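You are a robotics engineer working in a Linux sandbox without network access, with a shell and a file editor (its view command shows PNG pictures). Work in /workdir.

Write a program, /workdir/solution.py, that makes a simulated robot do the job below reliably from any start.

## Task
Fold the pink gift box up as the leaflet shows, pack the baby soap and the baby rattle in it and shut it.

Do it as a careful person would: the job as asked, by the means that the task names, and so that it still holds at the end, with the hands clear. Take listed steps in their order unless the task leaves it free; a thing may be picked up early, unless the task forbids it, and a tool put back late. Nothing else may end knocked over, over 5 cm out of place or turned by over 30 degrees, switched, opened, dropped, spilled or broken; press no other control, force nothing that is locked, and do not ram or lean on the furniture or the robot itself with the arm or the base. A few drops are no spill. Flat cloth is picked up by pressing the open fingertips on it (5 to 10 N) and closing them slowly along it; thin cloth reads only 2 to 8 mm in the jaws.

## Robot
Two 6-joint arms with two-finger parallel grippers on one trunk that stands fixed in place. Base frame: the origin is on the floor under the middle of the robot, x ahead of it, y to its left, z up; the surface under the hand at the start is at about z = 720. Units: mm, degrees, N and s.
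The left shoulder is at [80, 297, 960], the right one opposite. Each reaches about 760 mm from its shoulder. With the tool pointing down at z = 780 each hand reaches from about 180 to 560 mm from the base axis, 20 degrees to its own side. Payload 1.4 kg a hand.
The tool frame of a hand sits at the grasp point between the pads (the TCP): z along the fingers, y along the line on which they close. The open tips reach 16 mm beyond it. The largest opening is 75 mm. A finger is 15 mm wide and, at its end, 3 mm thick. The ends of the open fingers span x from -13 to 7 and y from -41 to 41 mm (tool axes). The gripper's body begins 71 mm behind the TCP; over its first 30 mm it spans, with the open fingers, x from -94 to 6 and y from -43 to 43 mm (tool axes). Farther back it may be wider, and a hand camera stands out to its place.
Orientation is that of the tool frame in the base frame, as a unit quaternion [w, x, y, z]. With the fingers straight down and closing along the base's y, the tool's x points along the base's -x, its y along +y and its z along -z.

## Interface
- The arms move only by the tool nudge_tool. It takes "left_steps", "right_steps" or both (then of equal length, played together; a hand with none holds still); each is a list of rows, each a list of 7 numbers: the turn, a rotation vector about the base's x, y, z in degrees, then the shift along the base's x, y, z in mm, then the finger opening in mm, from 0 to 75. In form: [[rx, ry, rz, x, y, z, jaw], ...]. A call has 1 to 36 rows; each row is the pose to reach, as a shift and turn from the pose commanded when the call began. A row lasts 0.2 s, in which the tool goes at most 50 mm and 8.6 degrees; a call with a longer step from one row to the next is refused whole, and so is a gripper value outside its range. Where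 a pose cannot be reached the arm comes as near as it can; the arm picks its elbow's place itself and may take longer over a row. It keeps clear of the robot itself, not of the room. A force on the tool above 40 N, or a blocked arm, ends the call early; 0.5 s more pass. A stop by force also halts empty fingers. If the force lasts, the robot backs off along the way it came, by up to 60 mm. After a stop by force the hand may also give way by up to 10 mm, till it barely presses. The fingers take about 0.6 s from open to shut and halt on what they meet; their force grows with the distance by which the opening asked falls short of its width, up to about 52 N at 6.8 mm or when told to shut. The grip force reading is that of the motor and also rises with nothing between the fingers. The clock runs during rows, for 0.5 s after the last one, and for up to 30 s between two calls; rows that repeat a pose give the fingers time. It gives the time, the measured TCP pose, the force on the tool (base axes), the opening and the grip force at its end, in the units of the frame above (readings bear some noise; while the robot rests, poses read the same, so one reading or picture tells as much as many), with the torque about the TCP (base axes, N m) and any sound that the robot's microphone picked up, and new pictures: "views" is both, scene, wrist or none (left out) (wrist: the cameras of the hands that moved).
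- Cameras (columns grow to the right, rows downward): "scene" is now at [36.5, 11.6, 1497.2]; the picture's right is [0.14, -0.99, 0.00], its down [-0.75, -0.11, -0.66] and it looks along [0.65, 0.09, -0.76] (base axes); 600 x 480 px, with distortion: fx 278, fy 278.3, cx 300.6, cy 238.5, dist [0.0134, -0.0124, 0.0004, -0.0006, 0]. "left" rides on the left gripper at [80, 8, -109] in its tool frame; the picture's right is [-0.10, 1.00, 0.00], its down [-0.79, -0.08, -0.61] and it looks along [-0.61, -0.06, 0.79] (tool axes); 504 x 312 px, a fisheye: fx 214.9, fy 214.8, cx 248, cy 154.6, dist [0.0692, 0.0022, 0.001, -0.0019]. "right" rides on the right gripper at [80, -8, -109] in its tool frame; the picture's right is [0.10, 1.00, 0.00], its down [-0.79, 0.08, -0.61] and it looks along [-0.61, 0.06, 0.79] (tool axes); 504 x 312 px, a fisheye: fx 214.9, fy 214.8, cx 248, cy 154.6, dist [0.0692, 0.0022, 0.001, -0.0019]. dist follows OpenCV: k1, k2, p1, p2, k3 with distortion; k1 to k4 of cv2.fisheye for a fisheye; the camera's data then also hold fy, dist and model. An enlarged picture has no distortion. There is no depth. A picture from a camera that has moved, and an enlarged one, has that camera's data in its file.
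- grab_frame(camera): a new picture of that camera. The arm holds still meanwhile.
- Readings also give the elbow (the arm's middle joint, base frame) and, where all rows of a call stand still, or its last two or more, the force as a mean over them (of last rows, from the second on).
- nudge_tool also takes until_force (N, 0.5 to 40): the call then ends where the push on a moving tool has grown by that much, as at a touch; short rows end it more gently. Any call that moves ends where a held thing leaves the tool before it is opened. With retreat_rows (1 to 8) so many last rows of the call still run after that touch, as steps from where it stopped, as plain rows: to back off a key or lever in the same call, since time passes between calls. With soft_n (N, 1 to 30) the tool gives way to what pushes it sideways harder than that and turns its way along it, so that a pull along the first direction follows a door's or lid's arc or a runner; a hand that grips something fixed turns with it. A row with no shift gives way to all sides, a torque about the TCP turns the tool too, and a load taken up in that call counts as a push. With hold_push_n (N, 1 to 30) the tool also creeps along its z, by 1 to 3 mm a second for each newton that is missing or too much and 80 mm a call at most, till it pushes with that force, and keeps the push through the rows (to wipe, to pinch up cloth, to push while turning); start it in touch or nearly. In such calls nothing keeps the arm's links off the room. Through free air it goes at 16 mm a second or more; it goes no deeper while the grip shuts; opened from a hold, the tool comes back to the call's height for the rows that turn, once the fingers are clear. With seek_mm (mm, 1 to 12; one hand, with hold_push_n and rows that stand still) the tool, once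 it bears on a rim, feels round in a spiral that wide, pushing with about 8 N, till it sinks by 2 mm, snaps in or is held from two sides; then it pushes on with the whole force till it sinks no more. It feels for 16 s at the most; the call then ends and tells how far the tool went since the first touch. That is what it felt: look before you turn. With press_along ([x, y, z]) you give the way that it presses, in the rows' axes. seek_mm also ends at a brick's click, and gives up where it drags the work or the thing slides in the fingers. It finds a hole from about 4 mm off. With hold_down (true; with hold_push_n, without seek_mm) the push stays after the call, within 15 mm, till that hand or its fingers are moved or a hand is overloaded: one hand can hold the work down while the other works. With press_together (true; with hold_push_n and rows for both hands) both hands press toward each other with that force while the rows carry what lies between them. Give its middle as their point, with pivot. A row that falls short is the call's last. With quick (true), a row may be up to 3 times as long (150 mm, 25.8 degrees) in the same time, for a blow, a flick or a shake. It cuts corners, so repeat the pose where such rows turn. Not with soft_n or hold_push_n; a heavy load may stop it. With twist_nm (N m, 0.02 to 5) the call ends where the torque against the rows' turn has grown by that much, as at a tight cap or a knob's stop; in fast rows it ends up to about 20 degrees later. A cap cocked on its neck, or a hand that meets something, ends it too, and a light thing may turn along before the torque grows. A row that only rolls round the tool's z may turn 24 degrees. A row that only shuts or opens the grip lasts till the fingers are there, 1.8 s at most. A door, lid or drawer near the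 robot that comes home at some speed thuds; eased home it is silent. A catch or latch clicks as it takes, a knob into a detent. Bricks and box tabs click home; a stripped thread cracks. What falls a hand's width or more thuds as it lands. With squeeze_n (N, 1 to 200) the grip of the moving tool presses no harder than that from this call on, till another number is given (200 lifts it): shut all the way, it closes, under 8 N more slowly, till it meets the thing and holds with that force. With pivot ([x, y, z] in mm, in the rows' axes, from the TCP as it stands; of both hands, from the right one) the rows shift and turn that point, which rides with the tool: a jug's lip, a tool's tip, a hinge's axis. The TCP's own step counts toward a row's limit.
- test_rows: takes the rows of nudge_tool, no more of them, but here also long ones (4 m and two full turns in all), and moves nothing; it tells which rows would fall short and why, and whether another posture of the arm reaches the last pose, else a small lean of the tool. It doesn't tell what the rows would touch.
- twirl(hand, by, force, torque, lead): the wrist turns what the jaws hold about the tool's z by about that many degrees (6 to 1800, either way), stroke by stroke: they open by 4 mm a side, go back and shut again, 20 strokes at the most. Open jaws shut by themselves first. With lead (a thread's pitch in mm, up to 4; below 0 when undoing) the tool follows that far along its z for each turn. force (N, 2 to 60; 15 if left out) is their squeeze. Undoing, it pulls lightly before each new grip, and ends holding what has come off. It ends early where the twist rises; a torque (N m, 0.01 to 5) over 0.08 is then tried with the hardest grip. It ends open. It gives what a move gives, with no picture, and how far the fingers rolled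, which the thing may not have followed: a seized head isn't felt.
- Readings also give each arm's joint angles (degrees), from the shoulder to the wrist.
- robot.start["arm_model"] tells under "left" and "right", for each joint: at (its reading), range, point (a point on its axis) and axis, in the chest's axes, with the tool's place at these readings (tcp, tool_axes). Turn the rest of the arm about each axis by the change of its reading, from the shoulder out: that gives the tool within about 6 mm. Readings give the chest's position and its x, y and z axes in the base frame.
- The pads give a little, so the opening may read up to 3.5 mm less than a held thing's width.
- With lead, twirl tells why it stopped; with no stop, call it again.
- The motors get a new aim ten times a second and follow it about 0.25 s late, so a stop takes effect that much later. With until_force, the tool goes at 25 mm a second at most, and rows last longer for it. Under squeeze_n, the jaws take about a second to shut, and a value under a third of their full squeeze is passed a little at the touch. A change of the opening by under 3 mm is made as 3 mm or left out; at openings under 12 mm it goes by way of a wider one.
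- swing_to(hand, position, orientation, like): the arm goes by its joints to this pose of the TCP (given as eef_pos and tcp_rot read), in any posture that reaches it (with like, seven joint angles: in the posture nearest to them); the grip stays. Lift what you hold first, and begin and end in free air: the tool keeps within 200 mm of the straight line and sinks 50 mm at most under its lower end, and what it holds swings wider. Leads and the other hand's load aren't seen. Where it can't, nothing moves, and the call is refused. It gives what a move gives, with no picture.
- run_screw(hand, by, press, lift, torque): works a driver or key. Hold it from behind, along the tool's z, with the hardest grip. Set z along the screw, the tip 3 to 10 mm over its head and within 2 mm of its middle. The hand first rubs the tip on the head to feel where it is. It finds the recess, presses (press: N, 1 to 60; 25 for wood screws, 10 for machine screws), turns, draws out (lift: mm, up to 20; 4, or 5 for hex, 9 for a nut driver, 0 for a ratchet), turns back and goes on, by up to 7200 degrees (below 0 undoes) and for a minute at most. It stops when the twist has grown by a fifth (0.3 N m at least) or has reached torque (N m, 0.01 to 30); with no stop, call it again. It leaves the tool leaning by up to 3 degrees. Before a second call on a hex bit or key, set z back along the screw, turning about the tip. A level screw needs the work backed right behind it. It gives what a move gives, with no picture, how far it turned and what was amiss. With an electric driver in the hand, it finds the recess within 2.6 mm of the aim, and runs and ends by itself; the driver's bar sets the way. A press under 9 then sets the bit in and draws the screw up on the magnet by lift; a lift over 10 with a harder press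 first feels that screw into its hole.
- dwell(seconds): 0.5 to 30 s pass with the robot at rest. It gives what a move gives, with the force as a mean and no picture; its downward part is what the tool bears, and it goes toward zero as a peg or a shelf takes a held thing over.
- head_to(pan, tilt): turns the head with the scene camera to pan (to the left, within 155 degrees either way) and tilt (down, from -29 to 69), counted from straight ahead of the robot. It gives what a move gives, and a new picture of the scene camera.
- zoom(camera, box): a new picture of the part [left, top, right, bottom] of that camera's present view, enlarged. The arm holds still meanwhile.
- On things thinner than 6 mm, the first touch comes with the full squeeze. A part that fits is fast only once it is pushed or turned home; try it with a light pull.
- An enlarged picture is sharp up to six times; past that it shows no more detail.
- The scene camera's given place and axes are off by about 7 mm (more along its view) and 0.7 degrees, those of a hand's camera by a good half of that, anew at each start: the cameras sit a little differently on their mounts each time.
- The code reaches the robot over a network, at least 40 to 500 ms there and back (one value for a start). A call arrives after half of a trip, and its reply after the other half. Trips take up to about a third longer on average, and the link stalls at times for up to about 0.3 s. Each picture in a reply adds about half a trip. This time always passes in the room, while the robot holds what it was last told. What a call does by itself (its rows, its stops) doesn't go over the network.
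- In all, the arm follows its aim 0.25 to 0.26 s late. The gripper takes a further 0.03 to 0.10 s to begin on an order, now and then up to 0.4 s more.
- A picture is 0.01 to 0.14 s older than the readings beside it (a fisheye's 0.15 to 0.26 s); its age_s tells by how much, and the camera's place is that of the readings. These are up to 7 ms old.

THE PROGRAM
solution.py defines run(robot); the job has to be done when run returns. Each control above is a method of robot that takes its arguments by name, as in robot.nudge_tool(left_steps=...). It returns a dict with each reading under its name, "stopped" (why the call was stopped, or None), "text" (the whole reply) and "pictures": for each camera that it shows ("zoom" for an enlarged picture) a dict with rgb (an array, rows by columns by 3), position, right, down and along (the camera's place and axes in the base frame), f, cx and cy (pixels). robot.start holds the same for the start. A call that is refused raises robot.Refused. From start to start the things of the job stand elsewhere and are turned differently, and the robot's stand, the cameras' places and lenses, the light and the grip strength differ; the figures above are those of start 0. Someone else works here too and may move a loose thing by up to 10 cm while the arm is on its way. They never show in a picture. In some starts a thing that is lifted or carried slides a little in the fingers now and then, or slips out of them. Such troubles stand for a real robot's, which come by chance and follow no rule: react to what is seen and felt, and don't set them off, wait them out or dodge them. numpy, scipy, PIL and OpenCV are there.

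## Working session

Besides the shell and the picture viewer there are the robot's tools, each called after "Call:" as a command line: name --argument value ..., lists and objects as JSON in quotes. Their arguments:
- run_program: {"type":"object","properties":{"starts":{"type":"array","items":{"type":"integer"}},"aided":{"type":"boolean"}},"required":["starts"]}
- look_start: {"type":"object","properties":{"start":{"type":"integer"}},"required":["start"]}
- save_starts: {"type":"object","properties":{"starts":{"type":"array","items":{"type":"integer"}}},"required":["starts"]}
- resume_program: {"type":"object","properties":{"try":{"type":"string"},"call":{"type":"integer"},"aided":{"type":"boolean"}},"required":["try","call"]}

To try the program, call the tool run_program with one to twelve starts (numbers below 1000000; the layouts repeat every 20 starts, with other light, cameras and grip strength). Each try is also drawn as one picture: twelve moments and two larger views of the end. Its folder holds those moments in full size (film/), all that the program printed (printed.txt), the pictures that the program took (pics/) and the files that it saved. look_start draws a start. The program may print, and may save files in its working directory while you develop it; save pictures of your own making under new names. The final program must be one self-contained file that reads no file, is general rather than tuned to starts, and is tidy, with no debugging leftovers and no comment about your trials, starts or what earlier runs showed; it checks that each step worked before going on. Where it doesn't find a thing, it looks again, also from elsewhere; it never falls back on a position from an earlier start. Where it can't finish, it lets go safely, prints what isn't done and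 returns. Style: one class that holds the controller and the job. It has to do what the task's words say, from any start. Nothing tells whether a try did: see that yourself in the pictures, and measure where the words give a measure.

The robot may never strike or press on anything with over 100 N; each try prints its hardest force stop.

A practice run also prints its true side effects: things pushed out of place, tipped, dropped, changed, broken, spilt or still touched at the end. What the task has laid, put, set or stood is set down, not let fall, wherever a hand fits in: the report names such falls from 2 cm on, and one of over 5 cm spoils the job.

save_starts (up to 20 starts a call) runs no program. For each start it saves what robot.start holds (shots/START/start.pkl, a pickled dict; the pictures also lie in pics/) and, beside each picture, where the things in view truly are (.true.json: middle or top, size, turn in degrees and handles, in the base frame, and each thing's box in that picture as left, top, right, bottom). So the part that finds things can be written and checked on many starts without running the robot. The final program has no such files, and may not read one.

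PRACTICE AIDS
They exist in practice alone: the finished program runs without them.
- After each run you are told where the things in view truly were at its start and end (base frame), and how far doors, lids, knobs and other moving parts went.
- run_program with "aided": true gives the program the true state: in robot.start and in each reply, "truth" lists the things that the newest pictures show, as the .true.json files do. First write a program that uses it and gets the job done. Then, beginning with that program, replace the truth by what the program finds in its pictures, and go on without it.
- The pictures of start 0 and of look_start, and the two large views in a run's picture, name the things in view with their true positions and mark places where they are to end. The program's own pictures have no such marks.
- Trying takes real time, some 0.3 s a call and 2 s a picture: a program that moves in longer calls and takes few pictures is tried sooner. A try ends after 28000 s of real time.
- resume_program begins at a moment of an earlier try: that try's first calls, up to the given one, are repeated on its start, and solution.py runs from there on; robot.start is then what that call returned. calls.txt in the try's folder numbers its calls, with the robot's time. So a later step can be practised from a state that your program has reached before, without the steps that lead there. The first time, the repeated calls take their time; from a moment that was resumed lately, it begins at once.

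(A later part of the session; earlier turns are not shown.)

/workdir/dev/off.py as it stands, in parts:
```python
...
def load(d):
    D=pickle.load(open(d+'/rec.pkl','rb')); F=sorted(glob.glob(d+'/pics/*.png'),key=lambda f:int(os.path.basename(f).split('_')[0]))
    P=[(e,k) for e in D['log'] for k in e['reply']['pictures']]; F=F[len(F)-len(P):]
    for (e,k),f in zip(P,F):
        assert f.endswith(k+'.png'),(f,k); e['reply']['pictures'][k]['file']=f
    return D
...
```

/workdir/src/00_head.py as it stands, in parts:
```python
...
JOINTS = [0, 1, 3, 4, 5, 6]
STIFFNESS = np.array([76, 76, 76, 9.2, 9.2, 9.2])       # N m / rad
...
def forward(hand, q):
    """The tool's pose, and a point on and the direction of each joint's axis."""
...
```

```bash
cd /workdir
cat > dev/t31.py <<'E'
from off import *
import collections
A=collections.defaultdict(list)
for run in sys.argv[1:]:
    D=pickle.load(open(f'runs/{run}/rec.pkl','rb')); L=D['log']; bad=False
    for i,e in enumerate(L):
        if e['reply'].get('stopped'): break
        if e['call'] not in('nudge_tool','dwell'): continue
        for k,h in enumerate(e['state']['hands']):
            h=SimpleNamespace(**h); q=np.array(e['reply'][h.name+'_joint angles'])[JOINTS]; lead=h.sent-q
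            p,R,pts,ax=forward(h,q); F=np.array(e['reply'][h.name+'_ft_force']); T=np.array(e['reply'][h.name+'_wrist_torque'])
            tau=np.cross(ax,p-pts)@F/1000+ax@T
            est=-np.degrees(tau/STIFFNESS)
            err=forward(h,q+est)[0]-forward(h,h.sent)[0]
            moved=h.name+'_steps' in e['kw']
            A[(e['call'],moved,abs(lead).max()>3)].append(np.r_[lead,est,err])
for k,v in A.items():
    v=np.array(v); print(k,len(v),'joint resid mean',(v[:,6:12]-v[:,:6]).mean(0),'sd',(v[:,6:12]-v[:,:6]).std(0),'lead sd',v[:,:6].std(0),'tcp',v[:,12:].mean(0),v[:,12:].std(0))
    print('   slopes',[round(np.polyfit(v[:,j],v[:,6+j],1)[0],2) for j in range(6)])
D=pickle.load(open('runs/047_start15/rec.pkl','rb'))['log']
print(D[260]['reply']['text'][-900:])
E
python3 dev/t31.py 047_start0 047_start8 047_start15 046_start0 046_start8 046_start13
```

```text
('nudge_tool', True, np.False_) 477 joint resid mean [0.04 0.17 0.09 0.12 0.06 0.08] sd [0.45 1.41 0.45 6.11 1.25 1.24] lead sd [0.39 1.41 1.06 1.4  1.07 1.23] tcp [-0.42  1.14 -0.51] [24.64 16.54  8.5 ]
   slopes [np.float64(0.01), np.float64(0.15), np.float64(0.87), np.float64(-1.67), np.float64(0.41), np.float64(0.18)]
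('nudge_tool', False, np.False_) 569 joint resid mean [0.11 0.5  0.19 1.84 0.09 0.22] sd [0.22 0.46 0.33 1.83 0.64 0.3 ] lead sd [0.23 0.43 0.46 0.34 0.26 0.39] tcp [-8.32  0.61 -0.75] [8.2  4.17 2.01]
   slopes [np.float64(0.16), np.float64(0.01), np.float64(0.56), np.float64(2.07), np.float64(0.73), np.float64(0.48)]
('dwell', False, np.False_) 593 joint resid mean [0.07 0.27 0.12 0.65 0.1  0.14] sd [0.32 1.09 0.43 4.83 0.93 0.6 ] lead sd [0.29 0.96 0.72 0.58 0.55 0.51] tcp [-3.11  0.43 -0.45] [20.39 12.45  6.36]
   slopes [np.float64(0.07), np.float64(-0.08), np.float64(0.92), np.float64(-1.12), np.float64(0.89), np.float64(0.5)]
('nudge_tool', True, np.True_) 355 joint resid mean [ 0.02  0.06  0.07 -0.9  -0.01 -0.01] sd [0.26 0.95 0.57 4.86 1.21 0.57] lead sd [0.94 1.96 1.75 8.15 4.86 1.79] tcp [2.71 0.28 0.87] [22.95 12.16  5.66]
   slopes [np.float64(0.87), np.float64(0.93), np.float64(1.0), np.float64(1.25), np.float64(1.12), np.float64(1.0)]
('nudge_tool', False, np.True_) 55 joint resid mean [ 0.05  0.01  0.17 -0.62  0.25 -0.04] sd [0.22 0.6  0.38 3.27 0.58 0.34] lead sd [0.59 1.07 1.06 4.1  2.35 0.68] tcp [1.71 2.33 0.53] [15.76  8.69  3.71]
   slopes [np.float64(0.78), np.float64(0.89), np.float64(1.2), np.float64(1.43), np.float64(0.99), np.float64(0.9)]
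('dwell', False, np.True_) 25 joint resid mean [-0.08  0.39  0.06  0.56 -0.25 -0.15] sd [0.27 1.04 1.58 4.36 0.94 0.33] lead sd [0.19 1.54 1.48 9.43 1.82 1.59] tcp [-4.64  3.19 -1.11] [20.2  13.8   4.59]
   slopes [np.float64(0.2), np.float64(0.95), np.float64(0.16), np.float64(0.67), np.float64(0.7), np.float64(0.99)]
time_s: 537.5
left_eef_pos: [359.2, 85.4, 762.8]
left_tcp_rot: [0.147, 0.69, 0.692, 0.153]
left_ft_force: [-1.1, -2.1, 15.0]
left_wrist_torque: [-0.09, 0.6, 0.15]
left_opening: 25.1
left_finger_force: 14.1
left_joint angles: [48.5, 33.8, 0.0, 120.5, 9.4, 108.5, -44.0]
left_elbow: [171.1, 175.1, 1179.1]
right_eef_pos: [303.5, -387.8, 939.4]
right_tcp_rot: [0.028, 0.022, 0.999, -0.017]
right_ft_force: [0.1, 0.3, 0.4]
right_wrist_torque: [-0.02, 0.02, -0.03]
right_opening: 74.9
right_finger_force: 0.0
right_joint angles: [-16.7, 3.6, 0.0, 109.7, 63.0, 91.1, -14.3]
right_elbow: [95.1, -311.0, 1222.8]
left joints allow a turn about the tool's z of: [70.0, -170.0]
chest position: [-0.1, -0.3, 960.1]
chest axes: [[1.0, 0.0, 0.0002], [0.0, 1.0, 0.0001], [-0.0002, -0.0001, 1.0]]
head pan, tilt: [0.0, 62.1]
stops so far: 2
```

```bash
cd /workdir && ls && ls src dev && wc -l src/*.py && cat src/00_head.py
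```

```text
__pycache__
b.sh
b2.sh
dev
pics
runs
shots
solution.py
src
start0
dev:
aid.py
base.py
cal.pkl
cal2.pkl
cal_start0.pkl
cal_start13.pkl
cal_start15.pkl
cal_start4.pkl
cal_start8.pkl
clear.py
ctl.py
ctl3.py
dry.py
dry2.py
e1.py
e10.py
e11.py
e12.py
e13.py
e14.py
e15.py
e16.py
e17.py
e18.py
e19.py
e2.py
e20.py
e3.py
e4.py
e5.py
e6.py
e7.py
e8.py
e9.py
fit0.py
j1.py
j2.py
lag.py
mkres.py
mkres2.py
model.py
mont.py
off.py
prim.py
prim2.py
prim3.py
prim4.py
prim5.py
prim6.py
prim7.py
prim8.py
rec.py
res.py
st0.py
t1.py
t10.py
t11.py
t12.py
t13.py
t14.py
t15.py
t16.py
t17.py
t18.py
t19.py
t2.py
t20.py
t21.py
t22.py
t23.py
t24.py
t25.py
t26.py
t3.py
t30.py
t31.py
t4.py
t5.py
t6.py
t7.py
t8.py
t9.py
tips.py
trace.py

src:
00_head.py
10_motion.py
20_sight.py
30_fold.py
45_shut.py
  380 src/00_head.py
  184 src/10_motion.py
  239 src/20_sight.py
  269 src/30_fold.py
   66 src/45_shut.py
 1138 total
"""Fold the pink gift box, pack the baby soap and the baby rattle in it, and shut it.

Units are mm, degrees and N. The box frame lies on the table under the middle of the box's base:
y points to the lid, x to the side called right, z up. A panel's angle is 0 flat and 90 folded up.
The arms are soft, so each pose comes with the force the hand is to exert there, and the joints are
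told to lead by just what that force takes.
"""
from functools import cache
from itertools import product
from types import SimpleNamespace

import cv2
import numpy as np
from scipy.optimize import least_squares
from scipy.spatial.transform import Rotation

TABLE = 720.0
UP = np.array([0.0, 0.0, 1.0])
ZERO = np.zeros(3)
TIP = np.array([0.0, 0.0, 16.0])
DOWN = np.diag([-1.0, 1.0, -1.0])
OPEN = 75.0
TIP_GAP = 1.2
SPAN = OPEN + TIP_GAP
FINGERTIPS = np.array([[5.5, -39.5, 15.6], [5.5, 39.5, 15.6]])

# The arms, from the shoulder to the wrist.
JOINTS = [0, 1, 3, 4, 5, 6]
STIFFNESS = np.array([76, 76, 76, 9.2, 9.2, 9.2])       # N m / rad
GEAR_GIVE = np.array([0.04, 0.04, 0.04, 0.53, 0.53, 0.53])  # degrees / N m, hidden from the readings
BACKLASH = np.array([0.15, 0.09, 0.01, 0.08, 0.05, 0.05])  # degrees, hidden likewise
FRICTION = np.array([0.27, 1.22, 0.85, 0.65, 0.67, 0.58])  # degrees by which a moving joint trails
MOST_LEAD = np.array([9, 9, 9, 23.5, 23.5, 23.5])       # beyond this an arm counts as blocked
SAG = np.array([0, 1.8, 1.8, 3.1, 3.8, 0]) / 1000       # degrees / mm of the hand's lever arm
LEAN = np.array([0, -0.8, 0])                           # degrees by which a shoulder usually leans
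TRUNK = 185.0                                           # nothing of a hand fits nearer than this

# Poses from which each hand looks at the flat blank: x, y to its own side, height, yaw, roll, pitch.
SURVEY = [(330, 110, 190, -20, 0, 0), (400, 150, 100, 0, 40, 0), (360, 130, 110, 10, 58, 10),
          (390, 80, 110, -55, 20, 10), (340, 110, 120, -95, -25, 0), (370, 100, 100, -80, 25, 0),
          (440, 120, 90, -125, 0, 10), (330, 40, 90, -45, -15, 15), (340, 30, 100, 50, 15, 20),
          (420, 60, 130, 15, -10, 25), (350, 190, 90, -30, 0, 0)]

# Where both hands can do all the folds: the x, y and turn of the box frame.
WORKPLACE = np.array([375.0, 40.0, 180.0])

# Panels that one hand folds while it pins down their neighbour with one finger:
# a point on the crease, the way out from it, the panel's length, and which finger pins.
FOLDS = {'inner': ((0, -123.2), (0, -1), 54.5, -1), 'flap': ((0, 242.6), (0, 1), 43.6, 1),
         'right side': ((86.5, -45), (1, 0), 53.3, 1), 'left side': ((-86.5, -45), (-1, 0), 53.3, -1),
         'right wing': ((82, 195), (1, 0), 45.3, -1), 'left wing': ((-82, 195), (-1, 0), 45.3, 1)}

# The blank.
CARD = 3.0
PINK = 33.0


def sind(angle):
    return np.sin(np.radians(angle))


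def cosd(angle):
    return np.cos(np.radians(angle))


def norm(vector):
    return float(np.linalg.norm(vector))


def unit(vector):
    return np.asarray(vector, float) / norm(vector)


def capped(vector, most):
    return vector / max(1, norm(vector) / most)


def wrap(angle, period=360):
    return (angle + period / 2) % period - period / 2


def turn(x=0.0, y=0.0, z=0.0):
    """The rotation matrix of a rotation vector."""
    return cv2.Rodrigues(np.radians([float(x), float(y), float(z)]))[0]


def turn_of(matrix):
    return np.degrees(Rotation.from_matrix(matrix).as_rotvec())


def squared_up(columns):
    left, _, right = np.linalg.svd(np.array(columns, float).T)
    return left @ right


def tool_axes(closing, pointing=-UP):
    closing, pointing = unit(closing), unit(pointing)
    return np.column_stack([np.cross(closing, pointing), closing, pointing])


def way(p, R, jaw, force=ZERO, at=TIP):
    """A pose of the tool, its opening, and the force it exerts at the tool point `at`."""
    return SimpleNamespace(p=np.array(p, float), R=R, jaw=jaw,
                           force=np.array(force, float), at=np.array(at, float))


def vary(old, shift=ZERO, **changes):
    return way(**{**vars(old), 'p': old.p + shift, **changes})


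def pitched(pose, angle):
    """The pose tipped about the line through the fingertips."""
    R = pose.R @ turn(y=angle)
    return vary(pose, (pose.R - R) @ TIP, R=R)


def pressing(spot, force, R=tool_axes([0, -1, 0]), jaw=4):
    """The fingertips bearing down on a spot of the flat card."""
    return way(np.r_[spot, CARD] - R @ TIP, R, jaw, -UP * force)


def straddle(name, inset, roll, width, lift=0.0, squeeze=0.0, pin=0.0, press=0.0):
    """One fingertip `inset` inside a crease, the other `width` farther out and raised by `roll`.

    `pin` and `press` are the forces with which the inner and the outer one bear down.
    """
    crease, outward, _, finger = FOLDS[name]
    outward = np.array([*outward, 0])
    across = outward * cosd(roll) + UP * sind(roll)
    inner = np.r_[crease, CARD + 3 * max(0, sind(roll)) + lift] - outward * inset
    R = tool_axes(-finger * across, across * across[2] - UP)
    at = TIP + [0, finger * width / 2 * (pin - press) / max(pin + press, 1e-6), 0]
    return way(inner + across * width / 2 - R @ TIP, R, width - TIP_GAP - squeeze, -UP * (pin + press), at)


def width_to_edge(name, inset, roll, angle):
    """The width at which the outer finger of a straddle meets the edge of a panel at this angle."""
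    return inset * cosd(roll) + FOLDS[name][2] * cosd(angle - roll) + CARD / 2 * (sind(angle - roll) - sind(roll))


def profile(tip, lean, width, force=(0, 0), squeeze=0.0, at=1, end=1):
    """A hand at the box's front (end 1) or back (-1) that leans outward, its lower fingertip at `tip`.

    `tip` and `force` are given as (inward, up). The force acts at the lower tip (at 1) or the upper (-1).
    """
    across = np.array([0, end * cosd(lean), sind(lean)])
    R = tool_axes(-end * across, [0, end * sind(lean), -cosd(lean)])
    return way([0, end * tip[0], tip[1]] + across * width / 2 - R @ TIP, R, width - TIP_GAP - squeeze,
               [0, end * force[0], force[1]], TIP + [0, end * at * width / 2, 0])


def astride_front(height, width, squeeze=0.0):
    return profile((-63.3 - width / 2, height), 0, width, squeeze=squeeze)


def heading(angle):
    return np.array([cosd(angle), sind(angle)])


def along_panels(*panels):
    """Follow panels, each as (angle, length), out from the front or back crease of the base.

    Gives the point reached, the direction of the last panel and its inward normal, as (inward, up).
    """
    point, total = np.array([-66.7, CARD / 2]), 0
    for angle, length in panels:
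        total += angle
        point = point + length * heading(180 - total)
    return point, heading(180 - total), heading(90 - total)


def hull(pose):
    """Points that enclose the fingers, body, camera and wrist of a hand."""
    side = pose.jaw / 2
    half = [(6, side + 3, 16), (-6, side + 3, 16), (6, side + 7, -12), (-33, side + 5, -17),
            (6, side + 21, -45), (-55, side + 12, -40), (-95, 20, -52), (6, 45, -71), (-95, 45, -71),
            (100, 22, -104), (100, 22, -132), (-74, 30, -160)]
    return pose.p + np.array(half + [(x, -y, z) for x, y, z in half]) @ pose.R.T


def forward(hand, q):
    """The tool's pose, and a point on and the direction of each joint's axis."""
    R, shift, points, axes = np.eye(3), ZERO, [], []
    for point, axis, angle in zip(hand.points, hand.axes, q - hand.home):
        points.append(R @ point + shift)
        axes.append(R @ axis)
        R = R @ turn(*axis * angle)
        shift = points[-1] - R @ point
    return R @ hand.tcp + shift, R @ hand.tool, np.array(points), np.array(axes)


def true_pose(hand, q, error=None):
    """Where the tool truly is at the readings q, by the joints' offsets and the shoulder's shift and lean."""
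    offset, shift, lean = np.split(hand.error if error is None else error, [6, 9])
    p, R, points, axes = forward(hand, q)
    lever = (np.cross(p - R @ [44, 0, 90] - points, -UP) * axes).sum(1)
    p, R = forward(hand, q + offset + SAG * lever)[:2]
    lean = turn(*LEAN + lean)
    return lean @ (p - points[0]) + points[0] + shift, lean @ R


def inverse(hand, pose, q):
    """The readings, near q, at which the tool truly is at the pose; None if out of reach."""
    for _ in range(40):
        p, R = true_pose(hand, q)
        error = np.r_[pose.p - p, 200 * np.radians(turn_of(pose.R @ R.T))]
        if norm(error) < 0.1:
            break
        p, R, points, axes = forward(hand, q)
        J = np.r_[np.cross(axes, p - points).T, 200 * axes.T]
        step = np.degrees(np.linalg.solve(J.T @ J + 50 * np.eye(6), J.T @ error))
        q = np.clip(q + step / max(1, abs(step).max() / 25), *hand.limits)
    return q if norm(error) < 1 else None


def mirrored(half):
    return half + [(-x, y) for x, y in half[::-1]]


def blank_panels():
    """Each panel's parent, a point on and the axis of its crease, its outline and its cut edges."""
    def panel(parent, pivot, axis, outline, cut):
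        return SimpleNamespace(parent=parent, pivot=np.array([*pivot, CARD / 2]),
                               axis=np.array([*axis, 0.0]), outline=np.array(outline, float), cut=cut)

    def flipped(outline, sx, sy=1):
        return np.array(outline) * [sx, sy]

    side = [(86.5, -63.6), (139.8, -63.6), (139.8, 63.6), (86.5, 63.6)]
    ear = [(90, 63.4), (90, 122.4), (128, 122.4), (138, 103), (138, 63.4)]
    inner = [(83.3, -126.6), (80.6, -177.7), (65, -177.7), (63.5, -180.7), (31.5, -180.7), (30, -177.7)]
    wing = [(82.3, 125.7), (91.9, 127.4), (101.2, 133.3), (109.8, 143.3), (118.4, 156.5), (127.3, 174.5),
            (127.3, 217.4), (82.3, 235.2)]
    panels = {
        'base': panel(None, (0, 0), (0, 0), mirrored([(86.5, -66.7), (86.5, 66.7)]), []),
        'front': panel('base', (0, -66.7), (-1, 0),
                       mirrored([(86.6, -66.7), (88.2, -72), (88.2, -119.9)]), [1, 3]),
        'top': panel('front', (0, -119.9), (-1, 0), mirrored([(83.6, -119.9), (83.3, -126.6)]), []),
        'inner': panel('top', (0, -126.6), (-1, 0), mirrored(inner), [0, 1, 3, 5, 7, 9, 10]),
        'back': panel('base', (0, 66.7), (1, 0), mirrored([(86.4, 66.7), (86.4, 119.8)]), [0, 2]),
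        'lid': panel('back', (0, 119.8), (1, 0), mirrored([(82.3, 119.8), (82.3, 242.6)]), []),
        'flap': panel('lid', (0, 242.6), (1, 0), mirrored([(78, 242.6), (66.7, 286.2)]), [0, 1, 2]),
    }
    for hand, sx in (('right', 1), ('left', -1)):
        panels[f'{hand} side'] = panel('base', (86.5 * sx, 0), (0, -sx), flipped(side, sx), [1])
        panels[f'{hand} wing'] = panel('lid', (82 * sx, 0), (0, -sx), flipped(wing, sx), range(7))
        for end, sy in (('front', -1), ('back', 1)):
            panels[f'{hand} {end} ear'] = panel(f'{hand} side', (0, 63.4 * sy), (sy, 0),
                                                flipped(ear, sx, sy), range(4))
    return panels


def blank_edges():
    """Points along the panels' edges: panel number, place, direction, outward direction, cut or crease."""
    found = []
    for number, panel in enumerate(PANELS.values()):
        starts, ends = panel.outline, np.roll(panel.outline, -1, 0)
        sense = np.sign(np.sum(starts[:, 0] * ends[:, 1] - starts[:, 1] * ends[:, 0]))
        for edge, (start, end) in enumerate(zip(starts, ends)):
            along, count = unit(end - start), max(1, int(norm(end - start) / 4))
            out = sense * along[::-1] * [1, -1]
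            found += [[number, *(start + (end - start) * (k + 0.5) / count - 0.4 * out), *along, *out,
                       edge in panel.cut] for k in range(count)]
    return np.array(found)


def blank_masks():
    """Each panel drawn into a picture of the flat blank, one pixel a millimetre."""
    masks = np.zeros((len(PANELS), 600, 600), np.uint8)
    for mask, panel in zip(masks, PANELS.values()):
        cv2.fillPoly(mask, [np.round(panel.outline + 300).astype(np.int32)], 1)
    return masks.astype(bool)


def lineage(name):
    return [name] + lineage(PANELS[name].parent) if name else []


PANELS = blank_panels()
EDGES = blank_edges()
MASKS = blank_masks()
MOVES = np.array([[crease in lineage(name) for crease in PANELS] for name in PANELS])


def panel_frames(place, angles):
    """For each panel R and t that take a point of the flat blank to R @ point + t in the base frame."""
    frames = {None: (turn(z=place[2]), np.array([*place[:2], TABLE]))}
    for name, panel in PANELS.items():
        R, t = frames[panel.parent]
        fold = turn(*panel.axis * angles[name])
        frames[name] = R @ fold, R @ (panel.pivot - fold @ panel.pivot) + t
    return tuple(np.array([frames[name][k] for name in PANELS]) for k in (0, 1))


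def corners(frames):
    return [panel.outline @ R[:, :2].T + R[:, 2] * CARD / 2 + t
            for panel, R, t in zip(PANELS.values(), *frames)]


def first_hit(frames, eye, points):
    """Where the rays from the eye meet the card first: 1 at the points, infinite if they miss."""
    origins = np.einsum('ni,nij->nj', eye - frames[1], frames[0])[:, None]
    rays = (points - eye) @ frames[0]
    far = (CARD * (origins[..., 2] > CARD / 2) - origins[..., 2]) / (rays[..., 2] + 1e-9)
    cell = np.clip(origins + far[..., None] * rays + 300.5, 0, 599).astype(int)
    hit = MASKS[np.arange(len(PANELS))[:, None], cell[..., 1], cell[..., 0]] & (far > 0)
    return np.where(hit, far, np.inf).min(0)


def project(camera, points):
    x, y, z = np.moveaxis((points - camera.p) @ camera.R, -1, 0)
    lens = camera.lens
    if lens.get('model') == 'fisheye':
        radius = np.hypot(x, y) + 1e-9
        angle = np.arctan2(radius, z)
        scale = angle * np.polyval([*lens['dist'][::-1], 1], angle ** 2) / radius
    else:
        k1, k2 = lens.get('dist', [0, 0])[:2]
        z = np.maximum(z, 1)
        scale = np.polyval([k2, k1, 1], np.minimum((x ** 2 + y ** 2) / z ** 2, 3)) / z
    return np.stack([lens['cx'] + lens['f'] * scale * x,
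                     lens['cy'] + lens.get('fy', lens['f']) * scale * y], -1)


def sample(image, pixels, outside=0):
    """The image's values at an array of rows of pixel places."""
    return cv2.remap(image, pixels.astype(np.float32), None, cv2.INTER_LINEAR, borderValue=outside)


def table_grid(x_range, y_range, step, height=0.0):
    x, y = np.meshgrid(np.arange(*x_range, step), np.arange(*y_range, step), indexing='ij')
    return np.stack([x, y, np.full(x.shape, TABLE + height)], -1)


def visible_edges(camera, frames, wanted=slice(None)):
    """Cut edges and outlines in view: their points, panel numbers, pixels and outward normals there."""
    edges = EDGES[wanted]
    number = edges[:, 0].astype(int)
    R, t = frames[0][number], frames[1][number]
    upper = np.einsum('ni,ni->n', camera.p - t, R[:, :, 2]) > CARD / 2
    points = np.einsum('nij,nj->ni', R, np.c_[edges[:, 1:3], CARD * upper]) + t
    along, out = (np.einsum('nij,nj->ni', R[:, :, :2], edges[:, k:k + 2]) for k in (3, 5))
    across = np.cross(along, points - camera.p)
    across *= (np.sign((across * out).sum(1)) / np.linalg.norm(across, axis=1))[:, None]
    pixels = project(camera, points)
    normals = (project(camera, points + along) - pixels)[:, ::-1] * [1, -1]
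    normals /= np.linalg.norm(normals, axis=1)[:, None] + 1e-9
    normals *= np.sign(((project(camera, points + across) - pixels) * normals).sum(1))[:, None]
    seen = first_hit(frames, camera.p, points) > 1 - 4 / np.linalg.norm(points - camera.p, axis=1)
    seen &= (edges[:, 7] > 0) | np.isinf(first_hit(frames, camera.p, points + 2 * across))
    seen &= sample(camera.clear, pixels[None])[0] > 0.99
    return points[seen], number[seen], pixels[seen], normals[seen]


def edge_support(camera, frames, wanted):
    """How many of the wanted edge points have pink inside and less of it outside, less those that don't."""
    _, _, pixels, normals = visible_edges(camera, frames, wanted)
    if not len(pixels):
        return 0.0
    pink = sample(camera.pink, pixels[:, None] + normals[:, None] * np.arange(-3, 3.1)[:, None])
    fall = (pink[:, :-3] - pink[:, 3:]).max(1)
    return float(np.sum(np.clip(fall / 20, 0, 1) * (pink.max(1) > 20) - 0.4))


def match_edges(camera, frames, reach):
    """Look across each edge, up to `reach` pixels, for the place where the pink ends."""
    points, number, pixels, normals = visible_edges(camera, frames)
    if not len(points):
        return points, number, pixels, normals, np.zeros(0, bool)
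    steps = np.arange(-reach - 1.5, reach + 1.6, 0.5)
    probes = pixels[:, None] + normals[:, None] * steps[:, None]
    pink = sample(camera.pink, probes)
    fall = (pink[:, :-4] - pink[:, 4:]) * (sample(camera.clear, probes)[:, 2:-2] > 0.99)
    steps = steps[2:-2]
    best = np.clip((fall * (1 - 0.5 * (steps / (reach + 1)) ** 2)).argmax(1), 1, len(steps) - 2)
    before, peak, after = (fall[np.arange(len(best)), best + k] for k in (-1, 0, 1))
    shift = steps[best] + np.clip((before - after) / np.minimum(before - 2 * peak + after, -1e-6), -2, 2) / 4
    return points, number, pixels + normals * shift[:, None], normals, (peak > 10) & (before * after > 0)
```

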